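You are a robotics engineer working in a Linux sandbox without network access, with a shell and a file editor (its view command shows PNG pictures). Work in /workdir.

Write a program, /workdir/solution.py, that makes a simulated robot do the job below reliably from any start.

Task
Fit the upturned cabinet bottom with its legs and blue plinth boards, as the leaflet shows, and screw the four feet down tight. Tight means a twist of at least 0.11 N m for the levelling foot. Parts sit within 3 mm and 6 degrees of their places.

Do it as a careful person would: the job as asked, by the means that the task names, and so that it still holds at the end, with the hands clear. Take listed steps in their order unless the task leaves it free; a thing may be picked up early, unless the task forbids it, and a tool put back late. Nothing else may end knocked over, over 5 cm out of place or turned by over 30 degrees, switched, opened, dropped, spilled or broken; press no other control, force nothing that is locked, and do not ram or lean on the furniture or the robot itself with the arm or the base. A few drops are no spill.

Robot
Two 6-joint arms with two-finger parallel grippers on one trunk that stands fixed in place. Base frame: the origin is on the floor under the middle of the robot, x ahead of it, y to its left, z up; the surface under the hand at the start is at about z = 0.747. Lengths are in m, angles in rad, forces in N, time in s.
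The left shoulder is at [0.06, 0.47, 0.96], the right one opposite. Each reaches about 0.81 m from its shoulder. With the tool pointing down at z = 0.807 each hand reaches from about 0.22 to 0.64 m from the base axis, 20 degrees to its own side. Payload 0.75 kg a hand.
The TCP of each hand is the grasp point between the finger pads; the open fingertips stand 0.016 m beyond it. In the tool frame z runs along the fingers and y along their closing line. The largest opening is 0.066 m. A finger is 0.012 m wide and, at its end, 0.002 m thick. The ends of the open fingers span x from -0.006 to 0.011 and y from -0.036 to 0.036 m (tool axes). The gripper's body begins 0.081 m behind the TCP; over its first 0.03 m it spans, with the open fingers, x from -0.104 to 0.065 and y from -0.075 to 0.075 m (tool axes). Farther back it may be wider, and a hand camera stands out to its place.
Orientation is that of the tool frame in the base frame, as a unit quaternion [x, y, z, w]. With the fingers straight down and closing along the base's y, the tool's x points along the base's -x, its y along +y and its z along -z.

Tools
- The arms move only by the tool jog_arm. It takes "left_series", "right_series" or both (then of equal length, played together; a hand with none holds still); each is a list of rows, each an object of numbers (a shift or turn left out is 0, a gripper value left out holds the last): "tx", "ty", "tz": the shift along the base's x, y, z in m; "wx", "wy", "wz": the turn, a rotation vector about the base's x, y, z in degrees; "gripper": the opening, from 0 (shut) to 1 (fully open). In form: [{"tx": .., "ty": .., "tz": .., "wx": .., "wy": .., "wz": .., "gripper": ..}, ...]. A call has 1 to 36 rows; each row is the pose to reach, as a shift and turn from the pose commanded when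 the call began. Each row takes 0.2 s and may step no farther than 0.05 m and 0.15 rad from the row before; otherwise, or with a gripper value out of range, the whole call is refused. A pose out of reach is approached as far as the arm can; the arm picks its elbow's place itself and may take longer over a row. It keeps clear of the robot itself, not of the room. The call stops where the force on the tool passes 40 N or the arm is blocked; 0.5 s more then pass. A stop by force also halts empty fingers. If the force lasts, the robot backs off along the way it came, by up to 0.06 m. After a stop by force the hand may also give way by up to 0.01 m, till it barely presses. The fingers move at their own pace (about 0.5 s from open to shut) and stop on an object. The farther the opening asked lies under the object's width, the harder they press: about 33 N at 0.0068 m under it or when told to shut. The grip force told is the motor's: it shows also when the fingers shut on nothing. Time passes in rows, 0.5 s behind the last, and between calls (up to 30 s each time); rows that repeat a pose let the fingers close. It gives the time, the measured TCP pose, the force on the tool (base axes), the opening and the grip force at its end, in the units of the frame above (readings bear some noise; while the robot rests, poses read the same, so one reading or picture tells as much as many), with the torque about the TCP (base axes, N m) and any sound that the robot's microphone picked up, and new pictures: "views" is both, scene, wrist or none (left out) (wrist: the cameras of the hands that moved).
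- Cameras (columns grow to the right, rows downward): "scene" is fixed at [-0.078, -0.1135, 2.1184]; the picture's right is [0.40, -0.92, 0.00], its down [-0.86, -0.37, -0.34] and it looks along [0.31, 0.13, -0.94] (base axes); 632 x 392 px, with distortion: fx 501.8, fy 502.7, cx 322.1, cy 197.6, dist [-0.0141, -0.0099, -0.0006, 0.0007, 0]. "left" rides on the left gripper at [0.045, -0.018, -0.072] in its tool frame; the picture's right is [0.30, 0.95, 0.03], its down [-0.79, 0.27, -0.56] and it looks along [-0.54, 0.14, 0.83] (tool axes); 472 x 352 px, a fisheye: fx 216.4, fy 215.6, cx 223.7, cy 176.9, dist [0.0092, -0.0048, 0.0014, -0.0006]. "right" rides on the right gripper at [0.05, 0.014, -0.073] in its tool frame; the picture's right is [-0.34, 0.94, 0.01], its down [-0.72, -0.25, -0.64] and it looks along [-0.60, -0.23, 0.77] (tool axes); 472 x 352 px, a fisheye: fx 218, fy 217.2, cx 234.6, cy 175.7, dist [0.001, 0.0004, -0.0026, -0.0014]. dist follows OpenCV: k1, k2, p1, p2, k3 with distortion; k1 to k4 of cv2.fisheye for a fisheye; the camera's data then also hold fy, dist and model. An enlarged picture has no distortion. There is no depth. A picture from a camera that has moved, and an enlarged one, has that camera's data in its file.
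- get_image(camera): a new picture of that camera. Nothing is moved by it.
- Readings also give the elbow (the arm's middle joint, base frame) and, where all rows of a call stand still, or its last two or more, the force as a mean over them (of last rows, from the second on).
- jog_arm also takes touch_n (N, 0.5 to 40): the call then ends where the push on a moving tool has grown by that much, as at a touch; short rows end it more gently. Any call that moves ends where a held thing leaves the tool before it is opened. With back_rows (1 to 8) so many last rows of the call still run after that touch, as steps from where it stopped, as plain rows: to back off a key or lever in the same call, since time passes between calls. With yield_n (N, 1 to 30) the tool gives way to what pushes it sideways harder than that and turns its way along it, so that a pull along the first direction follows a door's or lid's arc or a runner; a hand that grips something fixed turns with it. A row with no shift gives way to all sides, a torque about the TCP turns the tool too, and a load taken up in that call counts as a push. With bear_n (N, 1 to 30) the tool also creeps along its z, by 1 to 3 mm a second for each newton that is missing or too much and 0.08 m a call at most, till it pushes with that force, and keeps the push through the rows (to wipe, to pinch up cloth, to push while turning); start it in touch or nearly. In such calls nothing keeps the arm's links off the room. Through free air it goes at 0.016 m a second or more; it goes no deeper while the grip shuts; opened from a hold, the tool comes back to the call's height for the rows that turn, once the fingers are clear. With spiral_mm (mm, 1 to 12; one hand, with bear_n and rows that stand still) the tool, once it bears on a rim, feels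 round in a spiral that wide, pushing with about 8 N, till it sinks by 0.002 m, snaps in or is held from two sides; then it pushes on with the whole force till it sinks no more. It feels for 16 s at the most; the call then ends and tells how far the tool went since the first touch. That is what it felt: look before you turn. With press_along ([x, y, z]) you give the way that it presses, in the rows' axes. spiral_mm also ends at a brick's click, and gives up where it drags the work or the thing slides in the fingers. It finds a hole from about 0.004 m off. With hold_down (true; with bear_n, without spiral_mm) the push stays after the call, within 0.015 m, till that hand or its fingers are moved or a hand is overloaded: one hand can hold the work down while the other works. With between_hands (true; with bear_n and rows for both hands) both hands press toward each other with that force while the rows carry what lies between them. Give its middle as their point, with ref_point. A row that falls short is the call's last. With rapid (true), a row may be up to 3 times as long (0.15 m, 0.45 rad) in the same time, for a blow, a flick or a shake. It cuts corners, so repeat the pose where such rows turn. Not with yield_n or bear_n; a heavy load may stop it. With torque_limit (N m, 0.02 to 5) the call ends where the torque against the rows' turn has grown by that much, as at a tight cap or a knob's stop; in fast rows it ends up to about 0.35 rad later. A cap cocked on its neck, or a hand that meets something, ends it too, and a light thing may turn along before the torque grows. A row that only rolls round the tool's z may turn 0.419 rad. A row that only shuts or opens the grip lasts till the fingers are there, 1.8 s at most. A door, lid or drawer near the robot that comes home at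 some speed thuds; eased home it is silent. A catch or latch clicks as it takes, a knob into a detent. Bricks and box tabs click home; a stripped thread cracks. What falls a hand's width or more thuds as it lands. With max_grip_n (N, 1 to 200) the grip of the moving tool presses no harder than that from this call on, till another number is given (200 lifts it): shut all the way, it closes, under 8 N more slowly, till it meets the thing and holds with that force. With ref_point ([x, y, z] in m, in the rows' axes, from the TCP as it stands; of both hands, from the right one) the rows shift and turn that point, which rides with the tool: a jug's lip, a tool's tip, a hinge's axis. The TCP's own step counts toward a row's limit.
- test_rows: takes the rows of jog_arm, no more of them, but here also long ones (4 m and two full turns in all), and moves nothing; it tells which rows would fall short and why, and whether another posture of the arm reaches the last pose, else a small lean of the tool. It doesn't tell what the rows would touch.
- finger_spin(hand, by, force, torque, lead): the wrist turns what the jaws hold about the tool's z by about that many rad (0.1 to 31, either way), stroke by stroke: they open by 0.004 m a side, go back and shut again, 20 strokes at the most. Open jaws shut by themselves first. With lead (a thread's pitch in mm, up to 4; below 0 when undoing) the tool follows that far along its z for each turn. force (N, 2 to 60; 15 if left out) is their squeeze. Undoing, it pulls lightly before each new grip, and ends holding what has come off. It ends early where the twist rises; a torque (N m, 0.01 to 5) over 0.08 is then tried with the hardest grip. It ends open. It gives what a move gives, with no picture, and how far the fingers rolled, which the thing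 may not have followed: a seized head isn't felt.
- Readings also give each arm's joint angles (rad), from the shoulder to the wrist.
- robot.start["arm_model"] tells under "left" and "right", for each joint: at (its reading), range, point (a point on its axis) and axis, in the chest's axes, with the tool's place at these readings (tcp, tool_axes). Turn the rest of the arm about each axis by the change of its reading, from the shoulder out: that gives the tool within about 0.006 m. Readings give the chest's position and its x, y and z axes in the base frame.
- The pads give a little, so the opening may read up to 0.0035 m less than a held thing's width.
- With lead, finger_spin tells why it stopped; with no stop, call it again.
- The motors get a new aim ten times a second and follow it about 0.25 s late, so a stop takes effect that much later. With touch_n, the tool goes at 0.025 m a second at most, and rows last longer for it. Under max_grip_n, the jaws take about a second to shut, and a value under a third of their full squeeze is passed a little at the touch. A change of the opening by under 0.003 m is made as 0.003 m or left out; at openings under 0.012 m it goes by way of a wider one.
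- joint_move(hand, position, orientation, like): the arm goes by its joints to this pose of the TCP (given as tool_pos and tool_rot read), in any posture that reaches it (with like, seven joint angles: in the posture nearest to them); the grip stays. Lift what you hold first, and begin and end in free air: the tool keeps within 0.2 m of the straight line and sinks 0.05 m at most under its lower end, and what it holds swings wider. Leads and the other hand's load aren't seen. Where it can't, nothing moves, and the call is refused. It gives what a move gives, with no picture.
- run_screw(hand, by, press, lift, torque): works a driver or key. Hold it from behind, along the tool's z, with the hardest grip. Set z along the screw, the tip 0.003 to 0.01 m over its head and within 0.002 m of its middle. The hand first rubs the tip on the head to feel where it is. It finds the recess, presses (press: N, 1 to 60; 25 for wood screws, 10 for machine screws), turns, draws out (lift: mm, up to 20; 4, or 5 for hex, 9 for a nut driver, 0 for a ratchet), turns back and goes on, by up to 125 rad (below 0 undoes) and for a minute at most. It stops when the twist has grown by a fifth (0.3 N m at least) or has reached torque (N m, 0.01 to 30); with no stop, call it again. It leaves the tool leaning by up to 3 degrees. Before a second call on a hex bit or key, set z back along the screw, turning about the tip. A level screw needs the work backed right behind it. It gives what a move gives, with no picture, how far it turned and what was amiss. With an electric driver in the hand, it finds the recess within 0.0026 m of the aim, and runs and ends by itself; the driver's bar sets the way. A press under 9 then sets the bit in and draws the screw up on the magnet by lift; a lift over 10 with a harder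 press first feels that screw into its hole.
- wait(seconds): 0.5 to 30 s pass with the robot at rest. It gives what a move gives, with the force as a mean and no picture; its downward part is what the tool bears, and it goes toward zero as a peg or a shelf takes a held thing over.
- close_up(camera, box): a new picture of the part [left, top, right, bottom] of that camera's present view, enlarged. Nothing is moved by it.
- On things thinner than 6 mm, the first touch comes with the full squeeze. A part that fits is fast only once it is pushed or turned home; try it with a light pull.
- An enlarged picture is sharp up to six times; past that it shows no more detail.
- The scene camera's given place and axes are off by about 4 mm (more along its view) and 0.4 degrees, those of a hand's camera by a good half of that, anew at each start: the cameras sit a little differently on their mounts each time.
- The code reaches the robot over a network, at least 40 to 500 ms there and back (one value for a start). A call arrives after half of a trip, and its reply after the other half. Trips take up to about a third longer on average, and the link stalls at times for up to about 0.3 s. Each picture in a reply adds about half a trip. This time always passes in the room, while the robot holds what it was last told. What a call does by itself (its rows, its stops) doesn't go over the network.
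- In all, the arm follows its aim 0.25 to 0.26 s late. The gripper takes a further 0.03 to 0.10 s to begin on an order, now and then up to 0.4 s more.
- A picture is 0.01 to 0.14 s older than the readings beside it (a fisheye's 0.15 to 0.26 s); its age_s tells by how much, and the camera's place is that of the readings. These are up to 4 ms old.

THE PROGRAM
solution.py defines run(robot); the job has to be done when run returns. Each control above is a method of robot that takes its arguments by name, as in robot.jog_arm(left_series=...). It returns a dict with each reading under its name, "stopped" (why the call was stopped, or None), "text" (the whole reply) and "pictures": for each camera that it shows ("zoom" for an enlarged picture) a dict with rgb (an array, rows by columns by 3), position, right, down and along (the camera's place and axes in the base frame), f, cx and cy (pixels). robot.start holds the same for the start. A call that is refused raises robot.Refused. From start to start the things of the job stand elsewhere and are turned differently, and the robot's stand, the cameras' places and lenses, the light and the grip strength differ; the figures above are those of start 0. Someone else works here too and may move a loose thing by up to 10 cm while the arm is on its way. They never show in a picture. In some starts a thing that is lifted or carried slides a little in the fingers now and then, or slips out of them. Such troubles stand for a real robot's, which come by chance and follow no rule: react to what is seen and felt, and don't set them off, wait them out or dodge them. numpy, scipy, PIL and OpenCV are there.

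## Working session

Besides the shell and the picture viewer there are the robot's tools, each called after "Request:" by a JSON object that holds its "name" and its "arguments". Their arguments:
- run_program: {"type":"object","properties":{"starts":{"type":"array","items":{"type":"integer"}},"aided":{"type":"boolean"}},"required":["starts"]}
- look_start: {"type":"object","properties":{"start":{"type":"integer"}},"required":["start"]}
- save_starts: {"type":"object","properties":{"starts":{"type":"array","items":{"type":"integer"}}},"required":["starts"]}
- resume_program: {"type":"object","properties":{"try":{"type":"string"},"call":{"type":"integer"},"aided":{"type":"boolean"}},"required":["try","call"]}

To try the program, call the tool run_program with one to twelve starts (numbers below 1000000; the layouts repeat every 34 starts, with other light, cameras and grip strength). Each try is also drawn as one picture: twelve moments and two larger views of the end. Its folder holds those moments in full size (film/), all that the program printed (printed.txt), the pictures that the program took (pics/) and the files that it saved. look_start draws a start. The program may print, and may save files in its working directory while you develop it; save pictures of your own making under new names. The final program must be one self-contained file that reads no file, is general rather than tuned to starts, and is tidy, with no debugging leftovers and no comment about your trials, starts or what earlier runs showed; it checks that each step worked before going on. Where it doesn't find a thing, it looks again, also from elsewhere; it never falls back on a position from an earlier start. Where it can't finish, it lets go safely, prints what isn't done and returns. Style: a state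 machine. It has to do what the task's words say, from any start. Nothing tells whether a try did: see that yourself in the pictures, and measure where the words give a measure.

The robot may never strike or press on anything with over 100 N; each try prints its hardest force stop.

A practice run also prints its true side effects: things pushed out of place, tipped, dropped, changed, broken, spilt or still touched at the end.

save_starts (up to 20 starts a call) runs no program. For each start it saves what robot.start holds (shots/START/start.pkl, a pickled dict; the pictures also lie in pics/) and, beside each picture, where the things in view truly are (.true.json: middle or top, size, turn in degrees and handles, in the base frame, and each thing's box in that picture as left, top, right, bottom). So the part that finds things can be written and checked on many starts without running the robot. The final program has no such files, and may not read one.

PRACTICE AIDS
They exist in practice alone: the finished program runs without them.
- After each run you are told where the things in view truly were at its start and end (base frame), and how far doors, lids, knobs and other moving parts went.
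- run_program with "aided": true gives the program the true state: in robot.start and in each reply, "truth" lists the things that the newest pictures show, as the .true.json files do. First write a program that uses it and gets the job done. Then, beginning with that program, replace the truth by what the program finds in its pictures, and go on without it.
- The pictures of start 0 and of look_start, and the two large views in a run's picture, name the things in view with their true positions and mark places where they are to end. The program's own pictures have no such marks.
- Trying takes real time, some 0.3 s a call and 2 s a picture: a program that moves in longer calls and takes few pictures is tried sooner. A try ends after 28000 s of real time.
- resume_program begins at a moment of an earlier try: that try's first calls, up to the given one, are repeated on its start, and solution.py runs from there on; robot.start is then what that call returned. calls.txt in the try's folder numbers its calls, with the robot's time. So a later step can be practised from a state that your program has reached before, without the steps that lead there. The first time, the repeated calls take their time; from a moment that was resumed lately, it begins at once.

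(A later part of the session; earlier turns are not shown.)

```bash
cd /workdir && cat src/a_geom.py src/b_shapes.py src/c_vision.py
```

```text
import functools
import itertools

import cv2
import numpy as np
from scipy.spatial.transform import Rotation

MM = 1e-3
DEG = np.pi / 180
X, Y, Z = np.eye(3)


# ---------------------------------------------------------------- geometry

def rot(vector):
    return Rotation.from_rotvec(vector).as_matrix()


def rotvec(matrix):
    return Rotation.from_matrix(matrix).as_rotvec()


def norm(v):
    return np.sqrt(np.einsum('...i,...i', v, v))


def unit(v):
    return v / (norm(v)[..., None] + 1e-12)


def pose(R=np.eye(3), t=(0, 0, 0)):
    """Rigid transform(s) as 4 x 4 matrices."""
    R, t = np.asarray(R, float), np.asarray(t, float)
    T = np.zeros(np.broadcast_shapes(R.shape[:-2], t.shape[:-1]) + (4, 4))
    T[..., :3, :3], T[..., :3, 3], T[..., 3, 3] = R, t, 1
    return T


def shift(t):
    return pose(t=t)


def turn(vector):
    return pose(rot(vector))


def inv(T):
    R = np.swapaxes(T[..., :3, :3], -1, -2)
    return pose(R, -(R @ T[..., :3, 3:])[..., 0])


def apply(T, points):
    return points @ np.swapaxes(T[..., :3, :3], -1, -2) + T[..., None, :3, 3]


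def at(T, point):
    return T[..., :3, :3] @ np.asarray(point, float) + T[..., :3, 3]


def nudge(T, step, pivot=None):
    """T shifted by step[:3] and turned by step[3:] about the pivot (world axes)."""
    step = np.asarray(step, float)
    pivot = T[..., :3, 3] if pivot is None else pivot
    Q = rot(step[..., 3:])
    arm = (Q @ (T[..., :3, 3] - pivot)[..., None])[..., 0]
    return pose(Q @ T[..., :3, :3], pivot + arm + step[..., :3])


def gap(A, B, pivot=None):
    """The step for which nudge(A, step, pivot) is B."""
    pivot = A[..., :3, 3] if pivot is None else pivot
    D = B @ inv(A)
    moved = (D[..., :3, :3] @ pivot[..., None])[..., 0] + D[..., :3, 3]
    return np.concatenate([moved - pivot, rotvec(D[..., :3, :3])], -1)


def covariance(shifts, turns, axes=np.eye(3), lever=(0, 0, 0)):
    """Of a step with these standard deviations along and about the given axes, at the end of a lever."""
    root = np.kron(np.eye(2), axes) * np.r_[np.broadcast_to(shifts, 3), np.broadcast_to(turns, 3)]
    root[:3] += np.cross(root[3:].T, lever).T
    return root @ root.T


def angle_between(a, b):
    return np.arccos(np.clip((unit(a) * unit(b)).sum(-1), -1, 1))


def heading(v):
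    return np.arctan2(v[..., 1], v[..., 0])


def wrap(angle, period=2 * np.pi):
    return (angle + period / 2) % period - period / 2


def all_ways(count):
    """Directions spread evenly over the sphere."""
    i = np.arange(count) + 0.5
    z, a = 1 - 2 * i / count, i * np.pi * (3 - 5 ** 0.5)
    return np.c_[np.sqrt(1 - z * z) * np.cos(a), np.sqrt(1 - z * z) * np.sin(a), z]


class Solids:
    """Boxes and upright cylinders, each given by a pose and half sizes."""

    def __init__(self, T=(), half=(), is_round=()):
        self.T = np.reshape(np.asarray(T, float), (-1, 4, 4))
        self.half = np.reshape(np.asarray(half, float), (-1, 3))
        self.is_round = np.asarray(is_round, bool)

    @staticmethod
    def box(low, high, is_round=False):
        low, high = np.asarray(low, float), np.asarray(high, float)
        return Solids(shift((low + high) / 2), abs(high - low) / 2, [is_round])

    def __add__(self, other):
        return Solids(np.r_[self.T, other.T], np.r_[self.half, other.half],
                      np.r_[self.is_round, other.is_round])

    def __len__(self):
        return len(self.half)

    def moved(self, T):
        return Solids(T @ self.T, self.half, self.is_round)

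    def scaled(self, k):
        return Solids(pose(self.T[:, :3, :3], self.T[:, :3, 3] * k), self.half * k, self.is_round)

    def near(self, point, radius):
        keep = self.distances(np.reshape(point, (1, 3)))[:, 0] < radius
        return Solids(self.T[keep], self.half[keep], self.is_round[keep])

    def distances(self, points):
        """Signed distance of every point from every solid."""
        p = apply(inv(self.T), points)
        d = abs(p) - self.half[:, None]
        r = self.is_round
        d[r, :, 0] = np.hypot(p[r, :, 0], p[r, :, 1]) - self.half[r, :1]
        d[r, :, 1] = -1
        return norm(np.maximum(d, 0)) + np.minimum(d.max(-1), 0)

    def distance(self, points):
        if not len(self):
            return np.ones(points.shape[:-1])
        return self.distances(points.reshape(-1, 3)).min(0).reshape(points.shape[:-1])

    def hide(self, eye, points):
        """Which of the points lie behind a solid, as seen from the eye."""
        if not len(self):
            return np.zeros(len(points), bool)
        back = inv(self.T)
        e = apply(back, eye[None])
        d = apply(back, points) - e
        d[abs(d) < 1e-9] = 1e-9
        h = self.half[:, None]
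        a, b = (-h - e) / d, (h - e) / d
        enter, leave = np.minimum(a, b), np.maximum(a, b)
        r = self.is_round
        if r.any():
            dd = (d[r, :, :2] ** 2).sum(-1)
            mid = -(d[r, :, :2] * e[r, :, :2]).sum(-1) / dd
            disc = mid ** 2 - ((e[r, :, :2] ** 2).sum(-1) - h[r, :, 0] ** 2) / dd
            root = np.where(disc > 0, np.sqrt(abs(disc)), -1)
            enter[r, :, :2], leave[r, :, :2] = (mid - root)[..., None], (mid + root)[..., None]
        enter, leave = enter.max(-1), leave.min(-1)
        return ((enter < leave) & (leave > 0) & (enter < 1)).any(0)


# ---------------------------------------------------------------- models of the kit

DARK, GREY, BLUE, PLY, WHITE, ANY = range(6)

# The kit's proportions in millimetres. Its true size is measured at run time.
DIM = dict(
    panel_x=135.15, panel_y=88.2, panel_z=16.0, leg_x=75.0, leg_y=38.15, dowel_x=16.0, hole_r=3.93,
    flange_x=22.95, flange_y=19.98, flange_z=3.8, cup=16.8, cup_in=13.46, cup_z=26.0, floor_z=4.0,
    dowel_r=3.6, dowel_z=10.0,
    leg=12.88, leg_z=69.85, bore_r=8.3,
    foot_r=21.03, lobe=0.62, foot_z=11.8, disc_r=14.73, stem_r=7.0, stem_z=14.1,
    long_x=126.75, board=5.98, board_z=69.7, groove_x=112.1, groove=6.5, groove_y=2.1,
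    collar_y=30.08, collar=17.18, collar_in=13.91, collar_low=37.9, collar_high=49.6,
    short_x=64.95)
LOBES = 14

# The turns about its x axis, in degrees, with which a part lies on level ground when it doesn't stand.
LYING = dict(socket=(-98, -30, 30, 98, 180), leg=(90, 180), foot=(45, 90, 180), long=(-44, 90), short=(90,))


class Shape:
    """A rigid model: its solids, points along its edges and points on its faces.

    An edge row holds point, tangent, the normals of the two faces and whether it
    only shows as an outline. A face row holds point, normal and material."""

    def __init__(self, solids=Solids(), edges=np.zeros((0, 13)), faces=np.zeros((0, 7))):
        self.solids, self.edges, self.faces = solids, edges, faces

    def __add__(self, other):
        return Shape(self.solids + other.solids, np.r_[self.edges, other.edges],
                     np.r_[self.faces, other.faces])

    def moved(self, T):
        edges, faces = self.edges.copy(), self.faces.copy()
        for rows, count in ((edges, 4), (faces, 2)):
            for i in range(count):
                rows[:, 3 * i:3 * i + 3] = rows[:, 3 * i:3 * i + 3] @ T[:3, :3].T
            rows[:, :3] += T[:3, 3]
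        return Shape(self.solids.moved(T), edges, faces)

    def scaled(self, k):
        edges, faces = self.edges.copy(), self.faces.copy()
        edges[:, :3] *= k
        faces[:, :3] *= k
        return Shape(self.solids.scaled(k), edges, faces)

    def fused(self):
        """Without the edges and faces that vanish where the solids meet."""
        p, a, b = self.edges[:, :3], self.edges[:, 6:9], self.edges[:, 9:12]
        filled = [self.solids.distance(p + 0.2 * (i * a + j * b)) < 0
                  for i, j in ((1, 1), (1, -1), (-1, 1))]
        square = abs(a).max(1) * abs(b).max(1) - abs((a * b).sum(1)) > 0.999
        keep = ~square | ~np.any(filled, 0)
        free = self.solids.distance(self.faces[:, :3] + 0.3 * self.faces[:, 3:6]) > 0
        return Shape(self.solids, self.edges[keep], self.faces[free])

    def middle(self):
        return (self.faces[:, :3].min(0) + self.faces[:, :3].max(0)) / 2

    def flip(self):
        """The turn that swaps top and bottom."""
        return nudge(pose(), np.r_[0, 0, 0, np.pi * X], self.middle)

    def points(self):
        return np.r_[self.edges[:, :3], self.faces[:, :3]]

    def corners(self):
        return self.points[np.unique((self.points @ all_ways(60).T).argmax(0))]


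def rows_of(*columns):
    count = len(columns[0])
    return np.hstack([np.broadcast_to(np.asarray(c, float), (count, np.shape(c)[-1] if np.ndim(c) else 1))
                      for c in columns])


def spaced(a, b, pitch):
    n = max(1, round(abs(b - a) / pitch))
    return a + (b - a) * (np.arange(n) + 0.5) / n


def block(low, high, paint, pitch=2.3):
    """A box; paint gives one material, or those of its -x, +x, -y, +y, -z and +z faces."""
    ends = np.sort([low, high], 0).T
    paint = np.broadcast_to(paint, 6)
    axes = np.eye(3)
    edges, faces = [], []
    for i, j, k in ((0, 1, 2), (1, 2, 0), (2, 0, 1)):
        for a, b in itertools.product((0, 1), repeat=2):
            p = np.outer(spaced(*ends[i], pitch), axes[i]) + ends[j, a] * axes[j] + ends[k, b] * axes[k]
            edges.append(rows_of(p, axes[i], (2 * a - 1) * axes[j], (2 * b - 1) * axes[k], 0))
        for a in (0, 1):
            p = np.array([ends[i, a] * axes[i] + u * axes[j] + v * axes[k]
                          for u in spaced(*ends[j], 2.4 * pitch) for v in spaced(*ends[k], 2.4 * pitch)])
            faces.append(rows_of(p, (2 * a - 1) * axes[i], paint[2 * i + a]))
    return Shape(Solids.box(low, high), np.vstack(edges), np.vstack(faces))


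def frame(centre, outer, inner, z0, z1, paint):
    """Four walls round a square opening."""
    walls = Shape()
    for s in (-1, 1):
        walls += block((s * inner, -outer, z0), (s * outer, outer, z1), paint)
        walls += block((-inner, s * inner, z0), (inner, s * outer, z1), paint)
    return walls.moved(shift(centre))


def outline(radius, count):
    """Points, tangents and outward normals of a closed curve round the z axis."""
    a = (np.arange(count) + 0.5) * 2 * np.pi / count

    def curve(t):
        return np.c_[np.cos(t), np.sin(t), 0 * t] * np.reshape(radius(t) if callable(radius) else radius, (-1, 1))
    tangent = unit(curve(a + 1e-4) - curve(a - 1e-4))
    return curve(a), tangent, np.cross(tangent, Z)


def circle(radius, z, count=24):
    """The edge of a hole or of a patch in a face that looks up."""
    p, tangent, _ = outline(radius, count)
    return Shape(edges=rows_of(p + z * Z, tangent, Z, Z, 0))


def patch(radii, z, normal, paint):
    p = np.vstack([outline(r, max(3, round(1.3 * r)))[0] for r in radii])
    return Shape(faces=rows_of(p + z * Z, normal, paint))


def drum(radius, core, z0, z1, count, rims):
    """The dark side of a cylinder, with a rim at the ends named in rims (-1, 1)."""
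    p, tangent, normal = outline(radius, count)
    edges = [rows_of(p + (z1 if s > 0 else z0) * Z, tangent, normal, s * Z, 0) for s in rims]
    before, after = unit(normal + np.roll(normal, 1, 0)), unit(normal + np.roll(normal, -1, 0))
    edges += [rows_of(p + z * Z, Z, before, after, 1) for z in spaced(z0, z1, 2.3)]
    faces = [rows_of(p[::3] + z * Z, normal[::3], DARK) for z in spaced(z0, z1, 6)]
    return Shape(Solids.box((-core, -core, z0), (core, core, z1), True), np.vstack(edges), np.vstack(faces))


def build_shapes(d):
    """All parts in millimetres, each with its origin on the face that it sits on."""
    panel = block((-d['panel_x'], -d['panel_y'], -d['panel_z']), (d['panel_x'], d['panel_y'], 0),
                  [ANY] * 5 + [WHITE], 4)
    panel.edges = panel.edges[panel.edges[:, 2] > -0.01]
    for i, j, k in itertools.product((-1, 1), repeat=3):
        panel += circle(d['hole_r'], 0, 16).moved(shift((i * d['leg_x'] + k * d['dowel_x'], j * d['leg_y'], 0)))

    socket = block((-d['flange_x'], -d['flange_y'], 0), (d['flange_x'], d['flange_y'], d['flange_z']), DARK)
    socket = (socket + frame((0, 0, 0), d['cup'], d['cup_in'], d['flange_z'], d['cup_z'], DARK)).fused()
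    for s in (-1, 1):
        dowel = drum(d['dowel_r'], d['dowel_r'], -d['dowel_z'] + 2, 0, 18, ())
        socket += (dowel + patch([1], -d['dowel_z'], -Z, DARK)).moved(shift(s * d['dowel_x'] * X))

    leg = block((-d['leg'], -d['leg'], 0), (d['leg'], d['leg'], d['leg_z']), GREY)
    leg.faces = leg.faces[(leg.faces[:, 5] < 0.5) | (norm(leg.faces[:, :2]) > d['bore_r'] + 2)]
    leg += circle(d['bore_r'], d['leg_z']) + patch([2, 4, 5], d['leg_z'], Z, DARK)

    foot = drum(lambda a: d['foot_r'] + d['lobe'] * np.cos(LOBES * a), d['foot_r'] - d['lobe'],
                0, d['foot_z'], 6 * LOBES, (-1, 1))
    foot += drum(d['stem_r'], d['stem_r'], -d['stem_z'], 0, 24, (-1,)) + circle(d['disc_r'], d['foot_z'], 40)
    foot += patch([3, 7, 11], d['foot_z'], Z, GREY) + patch([16], d['foot_z'], Z, DARK)
    foot += patch([11, 16], 0, -Z, DARK) + patch([4], -d['stem_z'], -Z, DARK)

    t, top, paint = d['board'], d['board_z'], [PLY, PLY, BLUE, ANY, PLY, PLY]
    near, far = d['groove_x'] - d['groove'], d['groove_x'] + d['groove']
    long = block((-d['long_x'], -t, 0), (d['long_x'], d['groove_y'], top), paint, 4)
    for x0, x1 in ((-d['long_x'], -far), (-near, near), (far, d['long_x'])):
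        long += block((x0, d['groove_y'], 0), (x1, t, top), paint, 4)
    for s in (-1, 1):
        x, y = s * d['leg_x'], d['collar_y']
        long += frame((x, y, 0), d['collar'], d['collar_in'], d['collar_low'], d['collar_high'], DARK)
        long += block((x - d['collar'], t, d['collar_low']), (x + d['collar'], y - d['collar'], d['collar_high']), DARK)

    short = block((-d['short_x'], -t, 0), (d['short_x'], t, top), [PLY, PLY, BLUE, BLUE, PLY, PLY], 3)
    return dict(panel=panel, socket=socket, leg=leg, foot=foot, long=long.fused(), short=short)


MAT_Z, TABLE_Z = -16, -27.5

# Where the kit board holds a part that doesn't stand well: in the tray's pockets and between the rails.
NESTS = dict(socket=[(x, 144, -5) for x in range(-120, 121, 15)],
             foot=[(-199.5, y, 1.5) for y in (-63.5, 2.5, 68.5, 134.5)] + [(x, 144, -2) for x in range(-120, 121, 40)])
TRAY_LANDS = [(-199.5, y, -2) for y in (-30.5, 35.5, 101.5)]


def kit_fittings():
    """The kit board with its trays and pegs, in the panel's frame (+y toward the robot)."""
    boxes = [(-380, 380, -140, 190, MAT_Z), (-135, 135, -88, 88, 0),
             (-144, 144, 127, 135, -5), (-144, 144, 153, 161, -5),
             (-221, -179, -86, 162, -2), (-288, -256, -89, 160, 2)]
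    boxes += [(i * 110, i * 146, j * 63, j * 99, -2) for i in (-1, 1) for j in (-1, 1)]
    boxes += [(x - 4, x + 4, y - 8, y + 8, 8) for x in (-329, -350) for y in (135, 66, -25, -94)]
    boxes += [(x - 5, x + 5, y - 8, y + 8, 16) for x in (212, 232, 302, 322) for y in (130, -65)]
    return sum((Solids.box((x0, y0, TABLE_Z), (x1, y1, top)) for x0, x1, y0, y1, top in boxes), Solids())


# ---------------------------------------------------------------- pictures and model fitting

class View:
    """A picture with its camera. T is the camera's pose; blind masks what is of no use."""

    def __init__(self, picture):
        self.rgb = picture['rgb']
        u, _, vt = np.linalg.svd(np.array([picture['right'], picture['down'], picture['along']], float).T)
        self.T = pose(u @ vt, picture['position'])
        self.focal = np.array([picture['f'], picture.get('fy', picture['f'])], float)
        self.centre = np.array([picture['cx'], picture['cy']], float)
        self.fisheye = picture.get('model') == 'fisheye'
        self.dist = picture.get('dist')
        self.size = np.array(self.rgb.shape[1::-1])
        self.tone = cv2.GaussianBlur(self.rgb.astype(np.float32), (0, 0), 0.7)
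        self.blind = np.zeros(self.rgb.shape[:2], bool)
        self.riders = Solids()

    @property
    def eye(self):
        return self.T[:3, 3]

    @property
    def fingers(self):
        return self.riders.moved(self.T)

    def shade(self, riders):
        """Notes the solids that ride with the camera, and the rim of a fisheye's picture."""
        self.riders = riders
        if self.fisheye:
            v, u = np.indices(self.blind.shape)
            self.blind = np.hypot(u - self.size[0] / 2, v - self.size[1] / 2) > 222

    def hidden_by(self, solids):
        """The mask of the pixels that these solids cover."""
        uv = np.stack(np.indices(self.size[::-1] // 4)[::-1], -1) * 4 + 1.5
        mask = solids.hide(self.eye, self.eye + self.rays(uv.reshape(-1, 2))).reshape(uv.shape[:2])
        return cv2.resize(mask.astype(np.float32), tuple(self.size)) > 0.25

    def _distort(self, xy):
        if self.dist is None:
            return xy
        r2 = (xy ** 2).sum(-1, keepdims=True)
        if self.fisheye:
            return xy * np.polyval(np.r_[self.dist[::-1], 1], r2)
        k1, k2, p1, p2, k3 = self.dist
        r2 = np.minimum(r2, 1.5)
        swapped = xy[..., ::-1]
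        return (xy * np.polyval([k3, k2, k1, 1], r2) + 2 * xy * swapped * [p1, p2]
                + (r2 + 2 * xy ** 2) * [p2, p1])

    def project(self, points):
        p = (points - self.eye) @ self.T[:3, :3]
        if self.fisheye:
            r = norm(p[..., :2]) + 1e-12
            xy = p[..., :2] * (np.minimum(np.arctan2(r, p[..., 2]), 1.7) / r)[..., None]
        else:
            xy = p[..., :2] / np.maximum(p[..., 2:], 1e-4)
        return self.centre + self.focal * self._distort(xy)

    def rays(self, uv):
        seen = (np.asarray(uv, float) - self.centre) / self.focal
        xy = seen
        for _ in range(6):
            xy = xy + seen - self._distort(xy)
        r = norm(xy)[..., None] + 1e-12
        d = (xy * np.sin(r) / r, np.cos(r)) if self.fisheye else (xy, np.ones_like(r))
        return unit(np.concatenate(d, -1)) @ self.T[:3, :3].T

    def on_level(self, uv, z):
        d = self.rays(uv)
        return self.eye + d * ((z - self.eye[2]) / np.minimum(d[..., 2], -1e-3))[..., None]

    def usable(self, uv, margin=2):
        inside = ((uv >= margin) & (uv <= self.size - 1 - margin)).all(-1)
        ij = np.clip(np.rint(uv), 0, self.size - 1).astype(int)
        return inside & ~self.blind[ij[..., 1], ij[..., 0]]

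    def cells(self, uv):
        """Rows and columns in a map of the picture that has a border of one cell."""
        ij = (np.clip(np.rint(uv), -1, self.size) + 1).astype(int)
        return ij[..., 1], ij[..., 0]

    def sample(self, image, uv):
        grid = uv.reshape(len(uv), -1, 2).astype(np.float32)
        found = cv2.remap(image, grid, None, cv2.INTER_LINEAR, borderMode=cv2.BORDER_REPLICATE)
        return found.reshape(uv.shape[:-1] + image.shape[2:])


def seen_edges(shape, T, eye, others=Solids()):
    """Indices of the edge points that face the eye and that nothing hides."""
    e = shape.edges
    sight = unit(at(inv(T), eye) - e[:, :3])
    a, b = (sight * e[:, 6:9]).sum(1), (sight * e[:, 9:12]).sum(1)
    across = abs((sight * e[:, 3:6]).sum(1)) < 0.97
    index = np.flatnonzero(across & np.where(e[:, 12] > 0, a * b < 0, np.maximum(a, b) > 0.05))
    lifted = apply(T, e[index, :3] + 0.3 * MM * (e[index, 6:9] + e[index, 9:12]))
    return index[~(shape.solids.moved(T) + others).hide(eye, lifted)]


def seen_faces(shape, T, eye, others=Solids()):
    f = shape.faces
    index = np.flatnonzero((unit(at(inv(T), eye) - f[:, :3]) * f[:, 3:6]).sum(1) > 0.2)
    lifted = apply(T, f[index, :3] + 0.3 * MM * f[index, 3:6])
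    return index[~(shape.solids.moved(T) + others).hide(eye, lifted)]


def edge_lines(view, edges, T):
    """World points, pixels and unit tangents in the picture of edge rows."""
    points = apply(T, edges[..., :3])
    uv = view.project(points)
    ahead = view.project(points + 1e-4 * edges[..., 3:6] @ np.swapaxes(T[..., :3, :3], -1, -2))
    return points, uv, unit(ahead - uv)


def nearest_edges(view, uv, tangent, reach):
    """How far along its normal each point has an edge of the picture, and how clear that is."""
    normal = tangent[:, ::-1] * [-1, 1]
    count = int(np.ceil(reach)) + 2
    steps = np.arange(-count, count + 1)
    grid = (uv[:, None, None] + normal[:, None, None] * steps[:, None, None]
            + tangent[:, None, None] * np.array([-3, -1.5, 0, 1.5, 3])[:, None])
    tones = view.sample(view.tone, grid)
    across = norm((tones[:, 2:] - tones[:, :-2]).mean(2))
    along = norm(tones[:, 1:-1, 3] - tones[:, 1:-1, 1]) * 2 / 3
    contrast = (np.maximum(across - along, 0) / (tones[:, 1:-1].mean((2, 3)) + 20))[:, 1:-1]
    clear = contrast ** 2 / (contrast ** 2 + 0.06 ** 2)
    left, mid, right = across[:, :-2], across[:, 1:-1], across[:, 2:]
    offset = steps[2:-2] + np.clip((right - left) / (2 * np.maximum(2 * mid - left - right, 1e-6)), -0.5, 0.5)
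    clear = clear * (mid >= left) * (mid > right)
    best = (clear * (1 + contrast) * np.exp(-(offset / reach) ** 2)).argmax(1)[:, None]
    return normal, np.take_along_axis(offset, best, 1)[:, 0], np.take_along_axis(clear, best, 1)[:, 0]


class Fit:
    """A fitted pose with the share of its edges that the pictures bear out."""

    def __init__(self, T, score=0.0, count=0, information=np.zeros((6, 6))):
        self.T, self.score, self.count, self.information = T, score, count, information

    def noise(self):
        return np.linalg.inv(self.information + 100 * np.eye(6)) / 2 + covariance(0.1 * MM, 3e-4)


def better(fit, rival):
    """The rival if it is clearly the better of two fits."""
    return rival if rival.score > fit.score + 0.06 and rival.count > 0.4 * fit.count else fit


def refine(shape, T, views, spread, others=Solids(), reaches=(6, 4, 3, 2, 1.5, 1.5), prior=None):
    """Gauss-Newton fit of a shape's edges; spread is the prior pose's covariance about its middle."""
    prior = T if prior is None else prior
    stiffness = np.linalg.inv(spread)
    middle = shape.middle
    score, count, H = 0.0, 0, stiffness
    for step, reach in enumerate(reaches):
        if step % 3 == 0:
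            seen = [shape.edges[seen_edges(shape, T, v.eye, others + v.fingers)] for v in views]
        pivot = at(T, middle)
        rows = []
        for view, edges in zip(views, seen):
            points, uv, tangent = edge_lines(view, edges, T)
            ok = view.usable(uv)
            if ok.sum() < 3:
                continue
            points, uv = points[ok], uv[ok]
            normal, offset, clear = nearest_edges(view, uv, tangent[ok], reach)
            slope = ((view.project(points[:, None] + 1e-5 * np.eye(3)) - uv[:, None]) * normal[:, None]).sum(2) / 1e-5
            rows.append(np.c_[slope, np.cross(points - pivot, slope), offset, clear])
        if not rows:
            return Fit(T)
        rows = np.vstack(rows)
        J, offset, clear = rows[:, :6], rows[:, 6], rows[:, 7]
        pull = stiffness @ gap(T, prior, pivot)
        delta = np.zeros(6)
        for width in (reach / 2, reach / 3, reach / 3):
            weight = clear / (1 + ((offset - J @ delta) / width) ** 2) ** 2 / (1 + width ** 2) / 4
            H = J.T @ (J * weight[:, None]) + stiffness
            delta = np.linalg.solve(H, J.T @ (weight * offset) + pull)
        T = nudge(T, delta, pivot)
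        score, count = np.mean(clear * np.exp(-0.5 * (offset - J @ delta) ** 2)), len(rows)
    return Fit(T, score, count, H - stiffness)


def edge_maps(view, tolerance):
    """For eight directions: how clear an edge running that way is near each pixel."""
    cache = view.__dict__.setdefault('maps', {})
    if tolerance not in cache:
        gx, gy = (cv2.Sobel(np.log(view.tone + 20), cv2.CV_32F, i, 1 - i, scale=0.25) for i in (1, 0))
        xx, xy, yy = (cv2.GaussianBlur((a * b).sum(2), (0, 0), 1.0) for a, b in ((gx, gx), (gx, gy), (gy, gy)))
        power = np.hypot(xx - yy, 2 * xy)
        direction = np.arctan2(2 * xy, xx - yy) / 2 + np.pi / 2
        clear = power / (power + 0.07 ** 2)
        kernel = cv2.getStructuringElement(cv2.MORPH_ELLIPSE, (2 * tolerance + 1,) * 2)
        maps = []
        for i in range(8):
            fit = (clear * np.exp(-(wrap(direction - i * np.pi / 8, np.pi) / 0.35) ** 2)).astype(np.float32)
            fit = cv2.GaussianBlur(cv2.dilate(fit, kernel), (0, 0), 0.3 + tolerance / 2)
            maps.append(np.where(view.blind, np.float32(0.25), fit))
        cache[tolerance] = np.pad(np.stack(maps, -1), ((1, 1), (1, 1), (0, 0)), constant_values=0.25)
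    return cache[tolerance]


def edge_votes(view, edges, poses, tolerance):
    """For each pose: the response of the edge maps under each edge point, and its cell."""
    _, uv, tangent = edge_lines(view, edges, poses)
    cells = view.cells(uv)
    return edge_maps(view, tolerance)[cells + (np.rint(heading(tangent) * 8 / np.pi).astype(int) % 8,)], cells


def thin(rows, count, exactly=False):
    return rows[np.linspace(0, len(rows) - 1, count if exactly else min(count, len(rows))).astype(int)]


def search(shape, T, views, spread, others=Solids(), tries=4000, keep=6):
    """The best fit of a shape among poses scattered round T."""
    rng = np.random.default_rng(0)
    root = np.linalg.cholesky(spread)
    pivot = at(T, shape.middle)
    seen = [thin(shape.edges[seen_edges(shape, T, v.eye, others + v.fingers)], 90) for v in views]
    used = [(v, e) for v, e in zip(views, seen) if len(e) > 3]
    if not used:
        return Fit(T)
    steps = rng.normal(size=(tries, 6))
    for tolerance, scatter in ((5, 0.25), (3, 0.1), (2, 0)):
        poses = nudge(T, steps @ root.T, pivot)
        votes = np.concatenate([sum(edge_votes(v, e, poses[i:i + 4000], tolerance)[0].sum(1) for v, e in used)
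                                for i in range(0, len(poses), 4000)]) / sum(len(e) for _, e in used)
        order = np.argsort(0.004 * (steps ** 2).sum(1) - votes)
        if scatter:
            steps = np.repeat(steps[order[:60]], 25, 0)
            steps = steps + scatter * rng.normal(size=steps.shape)
    marks = thin(shape.edges[:, :3], 12)
    starts, shown = [T], []
    for candidate in poses[order[:400]]:
        uv = views[0].project(apply(candidate, marks))
        if len(starts) <= keep and all(norm(uv - other).mean() > 3 for other in shown):
            starts.append(candidate)
            shown.append(uv)
    fits = [refine(shape, start, views, spread, others, prior=T) for start in starts]
    return max(fits, key=lambda f: f.score - 0.004 * norm(np.linalg.solve(root, gap(T, f.T, pivot))) ** 2)
```

```bash
cd /workdir && cat src/d_kin.py src/e_arm.py
```

```text
# ---------------------------------------------------------------- the arms' kinematics

class Chain:
    """One arm. Its angles are heading, shoulder lift, elbow bend, forearm roll, wrist bend and spin."""

    SOFTNESS = np.array([3.2, 3.2, 2.4, 14, 9.5, 14]) * 1e-3

    def __init__(self, model, chest):
        points = np.array(model['point']) + chest
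        self.shoulder = points[1]
        self.upper = norm(points[3] - points[1])
        self.fore = norm(points[5] - points[3])
        self.hand = norm(np.array(model['tcp']) + chest - points[5])
        self.reach = self.upper + self.fore - 7 * MM
        self.low = np.array([-2.6, 0.17, 0.0, -1.9, 0.3, -2.95])
        self.high = np.array([2.6, 2.6, 2.6, 1.9, 2.1, 2.95])

    def wrist(self, T):
        return T[..., :3, 3] - self.hand * T[..., :3, 2]

    def angles(self, T, spare=1e-6):
        """Inverse kinematics with the elbow up; a pose out of reach gets the arm all but stretched."""
        w = self.wrist(T) - self.shoulder
        a, b = self.upper, self.fore
        d = np.clip(norm(w), 0.05, a + b - spare)
        head = heading(w)
        bend = np.arccos((d * d - a * a - b * b) / (2 * a * b))
        lift = np.arctan2(w[..., 2], norm(w[..., :2])) + np.arctan2(b * np.sin(bend), a + b * np.cos(bend))
        forearm = rot(head[..., None] * Z) @ rot((bend - lift)[..., None] * Y)
        M = np.swapaxes(forearm, -1, -2) @ T[..., :3, :3]
        pitch = np.arccos(np.clip(M[..., 0, 2], -1, 1))
        roll = np.arctan2(M[..., 1, 2], -M[..., 2, 2])
        spin = np.arctan2(M[..., 0, 1], -M[..., 0, 0])
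        return np.stack([head, lift, bend, roll, pitch, spin], -1)

    def links(self, q):
        """The frames at the six joints, their axes, and the tool's pose."""
        q = np.asarray(q, float)
        frames, axes = [], []
        T = shift(self.shoulder)
        for i, (length, axis) in enumerate(((0, Z), (0, -Y), (self.upper, Y), (self.fore, X), (0, Y), (0, X))):
            T = T @ shift(length * X) @ turn(q[..., i, None] * axis)
            frames.append(T)
            axes.append(T[..., :3, :3] @ axis)
        return np.stack(frames, -3), np.stack(axes, -2), T @ shift(self.hand * X) @ turn(np.pi / 2 * Y)

    def tool(self, q):
        return self.links(q)[2]

    def sag(self, q):
        """How far the arm's own weight pulls each joint from its command."""
        frames, axes, T = self.links(q)
        joints = frames[..., :3, 3]
        masses = ((0.8, 1, (joints[..., 1, :] + joints[..., 2, :]) / 2),
                  (0.6, 2, (joints[..., 2, :] + joints[..., 3, :]) / 2),
                  (0.9, 5, at(T, (-0.01, 0, -0.11))))
        torque = sum(mass * (np.arange(6) <= last) * (np.cross(p[..., None, :] - joints, -9.8 * Z) * axes).sum(-1)
                     for mass, last, p in masses)
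        return torque * self.SOFTNESS

    def levers(self, T, point):
        """How a point of the tool moves with each joint."""
        frames, axes, T = self.links(self.angles(T))
        return np.cross(axes, at(T, point) - frames[:, :3, 3])

    def slack(self, T):
        """How far, in metres of reach, a pose lies inside what the arm can do."""
        q = self.angles(T)
        limits = 0.2 * np.minimum(q - self.low, self.high - q)[..., [0, 1, 3, 4, 5]].min(-1)
        wrist = self.wrist(T)
        distance, off_trunk = norm(wrist - self.shoulder), norm(wrist * [1, 0.5, 0]) - 0.17
        return np.min([self.reach - distance, distance - 0.2, off_trunk, limits], 0)


SLIDE = covariance([15 * MM, 15 * MM, MM], [0.004, 0.004, 0.05])


class Calibration:
    """Kalman filter for what lies between an arm's readings and the world that the cameras see.

    The state holds the joints' offsets, the pose of the stand, that of the camera on its
    bracket, and a remainder that only lasts while the arm stays where it is."""

    LASTING = np.r_[0.025, 0.015, 0.015, 0.045, 0.045, 0.04, [7 * MM] * 3, [0.007] * 3, [3 * MM] * 3, [0.004] * 3]
    PASSING = np.array([1.5, 1.5, 2.0, 4.0, 4.0, 5.0]) * 1e-3
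    PIVOT = np.array([0.45, 0.1, 0.78])

    def __init__(self, chain, mount):
        self.chain, self.mount, self.prior = chain, mount, np.r_[self.LASTING, self.PASSING]
        self.reset()

    def remount(self, mount):
        self.mount, self.prior[12:15] = mount, 0.4 * MM
        self.reset()

    def reset(self):
        self.state = np.zeros(24)
        self.spread = np.diag(self.prior ** 2)

    def tool(self, reading, state=None):
        x = self.state if state is None else state
        q = self.chain.angles(reading)
        T = self.chain.tool(q + x[..., :6] + x[..., 18:]) @ inv(self.chain.tool(q)) @ reading
        return nudge(T, x[..., 6:12], self.PIVOT)

    def bracket(self, state=None):
        return nudge(self.mount, (self.state if state is None else state)[..., 12:18])

    def camera(self, reading, state=None):
        return self.tool(reading, state) @ self.bracket(state)

    def reading_for(self, T, rounds=4):
        reading = T
        for _ in range(rounds):
            reading = reading @ inv(self.tool(reading)) @ T
        return reading

    def moved(self, joint_change):
        keep = np.r_[np.ones(18), np.full(6, np.exp(-norm(joint_change) / 0.5 - 0.02))]
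        self.state = self.state * keep
        self.spread = self.spread * np.outer(keep, keep)
        self.spread[18:, 18:] += np.diag(self.PASSING ** 2 * (1 - keep[18:] ** 2))

    def loosen(self):
        """Allows for the kit having slid on the table."""
        self.spread[6:12, 6:12] += SLIDE

    def slope(self, reading, pivot):
        cameras = self.camera(reading, self.state + 1e-5 * np.eye(24))
        return gap(self.camera(reading), cameras, pivot).T / 1e-5

    def doubt(self, reading, pivot):
        """The covariance of where the camera sees a thing at the pivot."""
        H = self.slope(reading, pivot)
        return H @ self.spread @ H.T

    def update(self, reading, camera, noise, pivot):
        """Takes in a measured pose of the camera; gives the surprise in standard deviations."""
        start = self.state
        for _ in range(3):
            H = self.slope(reading, pivot)
            expected = H @ self.spread @ H.T + noise
            gain = self.spread @ H.T @ np.linalg.inv(expected)
            surprise = gap(self.camera(reading), camera, pivot) + H @ (self.state - start)
            self.state = start + gain @ surprise
        self.spread = (np.eye(24) - gain @ H) @ self.spread
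        self.spread = (self.spread + self.spread.T) / 2
        return np.linalg.solve(np.linalg.cholesky(expected), surprise)


# ---------------------------------------------------------------- one arm with its gripper and camera

FULL_OPEN = 0.066
STRAIGHT_ELBOW = 0.2
DOWN = np.diag([-1.0, 1.0, -1.0])
DEAD_BAND = np.array([4.5, 11.5, 7.0, 2.3, 1.0, 6.0]) * 1e-3

# The ends of a finger's straight edges in millimetres, in the tool's frame with y counted from the pad.
FINGER_EDGES = np.array([[(-1.53, 0, 15.01), (-27.18, 7.01, -56.71)], [(-1.5, 0, 15.62), (8.0, 0, 15.74)],
                         [(8.55, 1.75, 15.41), (17.24, 20.81, -28.21)], [(1.08, 2.12, -5.17), (-17.66, 7.17, -57.69)],
                         [(2.76, 2.22, -5.39), (10.69, 6.05, -44.87)], [(-16.0, 7.07, -56.01), (3.0, 7.21, -56.02)]])


def finger_wires(width):
    rows = []
    for side in (-1, 1):
        for a, b in (FINGER_EDGES * MM + width / 2 * Y) * [1, side, 1]:
            points = a + np.outer(spaced(0.08, 0.92, min(0.14, 2.5 * MM / norm(b - a))), b - a)
            rows.append(rows_of(points, unit(b - a), -side * Y, -side * Y, 0))
    return Shape(edges=np.vstack(rows), faces=rows_of([(0.05, 0, -0.07)], Z, ANY))


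def finger_section(z):
    """Lowest x, highest x and thickness of a finger at this place along the tool."""
    d = 16 * MM - z
    return -2 * MM - 0.35 * d, 9.5 * MM + 0.23 * d, min(2.2 * MM + 0.43 * d, 30 * MM)


def finger_solids(width):
    solids = Solids()
    ends = np.array([16, 10, 3, -5, -15, -27, -42, -60]) * MM
    for z1, z0 in zip(ends, ends[1:]):
        x0, x1, thick = finger_section(z0)
        for side in (-1, 1):
            solids += Solids.box((x0, side * (width / 2 + (16 * MM - z1) / 11), z0),
                                 (x1, side * (width / 2 + thick), z1 + MM))
    for side in (-1, 1):
        solids += Solids.box((-15 * MM, side * (width / 2 + 2 * MM), -81 * MM), (15 * MM, side * 75 * MM, -57 * MM))
    return solids


class Arm:
    """Moves one hand to poses given in the world that the cameras see."""

    def __init__(self, robot, side):
        self.robot, self.side, self.other = robot, side, None
        start = robot.start
        self.chain = Chain(start['arm_model'][side], np.array(start['chest position']))
        self.play, self.held = np.zeros(6), None
        self.reading = self._read(start)
        self.told_mount = inv(self.reading) @ View(start['pictures'][side]).T
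        self.calibration = Calibration(self.chain, self.told_mount)
        self._absorb(start)
        self._anchor()
        self.first_posture = self.posture
        self.lens = self._view(start['pictures'][side])

    def _read(self, reply):
        return pose(Rotation.from_quat(reply[self.side + '_tool_rot']).as_matrix(), reply[self.side + '_tool_pos'])

    def _absorb(self, reply):
        before, self.reading = self.reading, self._read(reply)
        self.calibration.moved(self.chain.angles(self.reading) - self.chain.angles(before))
        self.clock, self.width = reply['clock'], reply[self.side + '_gripper_width']
        self.force = np.array(reply[self.side + '_force'])
        self.posture = [float(angle) for angle in reply[self.side + '_joint angles']]

    @property
    def T(self):
        return self.calibration.tool(self.reading)

    @property
    def camera(self):
        return self.calibration.camera(self.reading)

    def slack(self, T):
        return self.chain.slack(self.calibration.reading_for(T))

    def _command(self, q, play):
        return self.chain.tool(q + play - self.chain.sag(q))

    def _anchor(self):
        """Takes the place where the arm has come to rest as the one that it was sent to."""
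        self.command, self.load = self._command(self.chain.angles(self.reading), self.play), 0.0

    def jog(self, steps, width=None, **options):
        """Plays rows given as steps from the present command, and keeps track of that command."""
        rows = [dict(zip(('tx', 'ty', 'tz', 'wx', 'wy', 'wz'), map(float, np.r_[s[:3], s[3:] / DEG]))) for s in steps]
        if width is not None:
            rows[0]['gripper'] = float(np.clip(width / FULL_OPEN, 0, 1))
        reply = self.robot.jog_arm(**{self.side + '_series': rows}, **options)
        self._absorb(reply)
        self.command = nudge(self.command, np.asarray(steps[-1], float))
        if reply['stopped']:
            self.other._absorb(reply)
            for arm in (self, self.other):
                arm.play = arm.play / 2
                arm._anchor()
        return reply

    def follow(self, joints, width=None, free=True, **options):
        """Moves through these joint readings, making up for the joints' friction and sag."""
        plays, self.load = [self.play], 0.0
        for change in np.diff(np.r_[[self.chain.angles(self.reading)], joints], axis=0):
            plays.append(np.clip(plays[-1] + 8 * change, -DEAD_BAND, DEAD_BAND))
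        path = [self.command]
        for command in self._command(joints, np.array(plays[1:])):
            last, step = path[-1], gap(path[-1], command)
            n = int(np.ceil(max(norm(step[:3]) / 0.048, norm(step[3:]) / 0.145, 0.1)))
            path += [nudge(last, step * i / n) for i in range(1, n + 1)]
        for i in range(1, len(path), 36):
            reply = self.jog(gap(self.command, np.array(path[i:i + 36])), width, **options)
            if reply['stopped']:
                return reply
        self.play = plays[-1]
        if free and abs(self.force[2]) < 9:
            error = gap(self.chain.tool(joints[-1]), self.reading)
            self.command = nudge(self.command, (0.7 if norm(error[:3]) < 4 * MM else 0.9) * error)
        return reply

    def joints(self, T, spare=4.5 * MM):
        return self.chain.angles(self.calibration.reading_for(T), spare)

    def unlock(self):
        """Brings an elbow or wrist that has passed its straight position back to the posture of the start."""
        if self.posture[3] < STRAIGHT_ELBOW + 0.02 or abs(self.posture[4]) > 2.3 or self.posture[5] < 0:
            T = self.chain.tool(self.chain.angles(shift(0.04 * Z) @ self.reading, 0.025))
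            self._absorb(self.robot.joint_move(
                hand=self.side, position=T[:3, 3].tolist(), like=self.first_posture[:6] + [0.0],
                orientation=Rotation.from_matrix(T[:3, :3]).as_quat().tolist()))
            self._anchor()

    def straight(self, T, pace, start=None):
        """The joint readings along a straight line to a pose, at so much a row."""
        here = self.T if start is None else start
        step = gap(here, T)
        n = int(np.ceil(max(norm(step[:3]) / pace, norm(step[3:]) / min(0.12, 8 * pace), 0.1)))
        return self.joints(nudge(here, np.outer(np.arange(1, n + 1) / n, step)))

    def swing(self, T, riders, level, width=None):
        """Goes to a pose by the joints, keeping these points of the tool over a level on the way."""
        def raised(poses):
            return shift(np.maximum(level - apply(poses, riders)[..., 2].min(-1), 0)[..., None] * Z) @ poses
        self.unlock()
        here = self.T
        a, b = self.joints(raised(here)), self.joints(raised(T))
        n = int(abs(b - a) @ [17, 17, 12, 6, 6, 7] / 1.3) + 1
        across = self.calibration.tool(self.chain.tool(a + np.outer(np.arange(1, n + 1) / n, b - a)))
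        return self.follow(np.r_[self.straight(raised(here), 0.02), self.joints(raised(across), 0.012),
                                 self.straight(T, 0.02, raised(T))], width)

    def vantage(self, target, distance, yaw):
        """A pose from which the camera has the target in the part of its picture that the fingers leave free."""
        mount = self.calibration.mount
        outward = rot(heading(target - self.chain.shoulder) * Z) @ -Y
        R = rot(np.outer(np.arange(0, 61, 5) * DEG, outward)) @ rot(yaw * Z) @ DOWN
        poses = pose(R, target - R @ at(mount, distance * unit(np.array([0, -0.33, 1]))))
        return poses[np.minimum(self.slack(poses), 0.015).argmax()]

    def line(self, T, pace=0.02, width=None, **options):
        return self.follow(self.straight(T, pace), width, **options)

    def poise(self, T, way=-Z, point=(0, 0, 0), within=1.5 * MM, tries=3):
        """Comes to a pose with every joint already turning as it will along the way beyond."""
        q = self.joints(T)
        onward = self.joints(shift(5 * MM * way) @ T) - q
        run_up = onward + np.where(onward < -2e-4, -1, 1) * (0.4 * DEAD_BAND + 0.003)
        for _ in range(tries):
            lead_in = self.straight(self.chain.tool(q - run_up) @ inv(self.chain.tool(q)) @ T, 0.015)[:-1]
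            if self.follow(np.r_[lead_in, q - np.outer([1, 1, 0.6, 0.3, 0, 0], run_up)])['stopped']:
                break
            error = gap(self.T, T, at(self.T, point))
            if norm(np.cross(error[:3], way)) < within and abs(error[:3] @ way) < 3 * MM and norm(error[3:]) < 0.7 * DEG:
                break
            if self.force @ way < -12:
                break

    def descend(self, T, way):
        """Goes along the way to a pose, with a second go if it ends off it; tells whether it got there."""
        for _ in range(2):
            stopped = self.line(T, 0.008, free=False)['stopped']
            short = gap(self.T, T)[:3] @ way
            if stopped or (short > 3 * MM and self.force @ way < -9):
                return False
            self._anchor()
            if abs(short) < 2.5 * MM:
                break
        return short < 5 * MM

    def push(self, T, point, force, step):
        """Goes down toward a pose, pressing harder where it is held up, up to this force.

        Each joint is led by what the force bends it, so that nothing is shoved sideways."""
        levers = self.chain.levers(T, point) @ -Z
        bend = levers * self.chain.SOFTNESS
        stiffness = 1 / (levers @ bend)
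        left = (at(self.T, point) - at(T, point))[2]
        for _ in range(40):
            load = self.load
            if load >= force or left < 0:
                break
            stride = min(step, (force - load) / stiffness + MM, left + MM)
            q = self.joints(shift((left - stride / 2) * Z) @ T) + bend * (load + stiffness * stride / 2)
            if self.follow(np.array([q, q]), free=False)['stopped']:
                break
            before, left = left, (at(self.T, point) - at(T, point))[2]
            self.load = max(0.0, load + stiffness * (stride - before + left))

    def wind(self, poses, point, force, **options):
        """Goes through these poses while bearing down on a point of the tool with this force."""
        bend = np.array([self.chain.levers(T, point) @ -Z for T in poses]) * self.chain.SOFTNESS
        return self.follow(self.joints(poses) + force * bend, free=False, **options)

    def relax(self):
        """Stops pressing, and stays where it is."""
        self.play, self.load = np.zeros(6), 0.0
        step = gap(self.command, self._command(self.chain.angles(self.reading), self.play))
        self.jog(np.outer([0.33, 0.67, 1], step))

    def grip(self, width, **options):
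        return self.jog(np.zeros((2, 6)), width, **options)

    @property
    def carried(self):
        """The pose of the part in the hand; held is that pose as the camera sees it."""
        return self.camera @ self.held

    def tool_for(self, T):
        return T @ inv(self.held) @ inv(self.calibration.bracket())

    def _view(self, picture):
        view = View(picture)
        view.arm = self
        view.reading = self.reading = view.T @ inv(self.told_mount)
        view.shade(finger_solids(self.width).moved(inv(self.calibration.bracket())))
        view.T = self.camera
        return view

    def look(self):
        self.lens = self._view(self.robot.get_image(camera=self.side)['pictures'][self.side])
        return self.lens

    def gauge(self):
        """Measures by the fingers how the camera truly sits on the hand; tells whether it saw them."""
        view = self.look()
        view.T, view.riders = self.told_mount, Solids()
        fit = search(finger_wires(self.width), pose(), [view], covariance(2.7 * MM, 0.005), tries=8000)
        if fit.score > 0.72:
            self.calibration.remount(inv(fit.T) @ self.told_mount)
        return fit.score > 0.72

    def zoom(self, points, margin=12):
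        """An enlarged picture that holds these points."""
        self.lens.T = self.camera
        uv = np.clip(self.lens.project(points), 0, self.lens.size)
        half = np.clip((uv.max(0) - uv.min(0)).max() / 2 + margin, 60, 172)
        middle = np.clip((uv.max(0) + uv.min(0)) / 2, half, self.lens.size - half)
        box = [int(c) for c in np.r_[middle - half, middle + half]]
        return self._view(self.robot.close_up(camera=self.side, box=box)['pictures']['zoom'])
```

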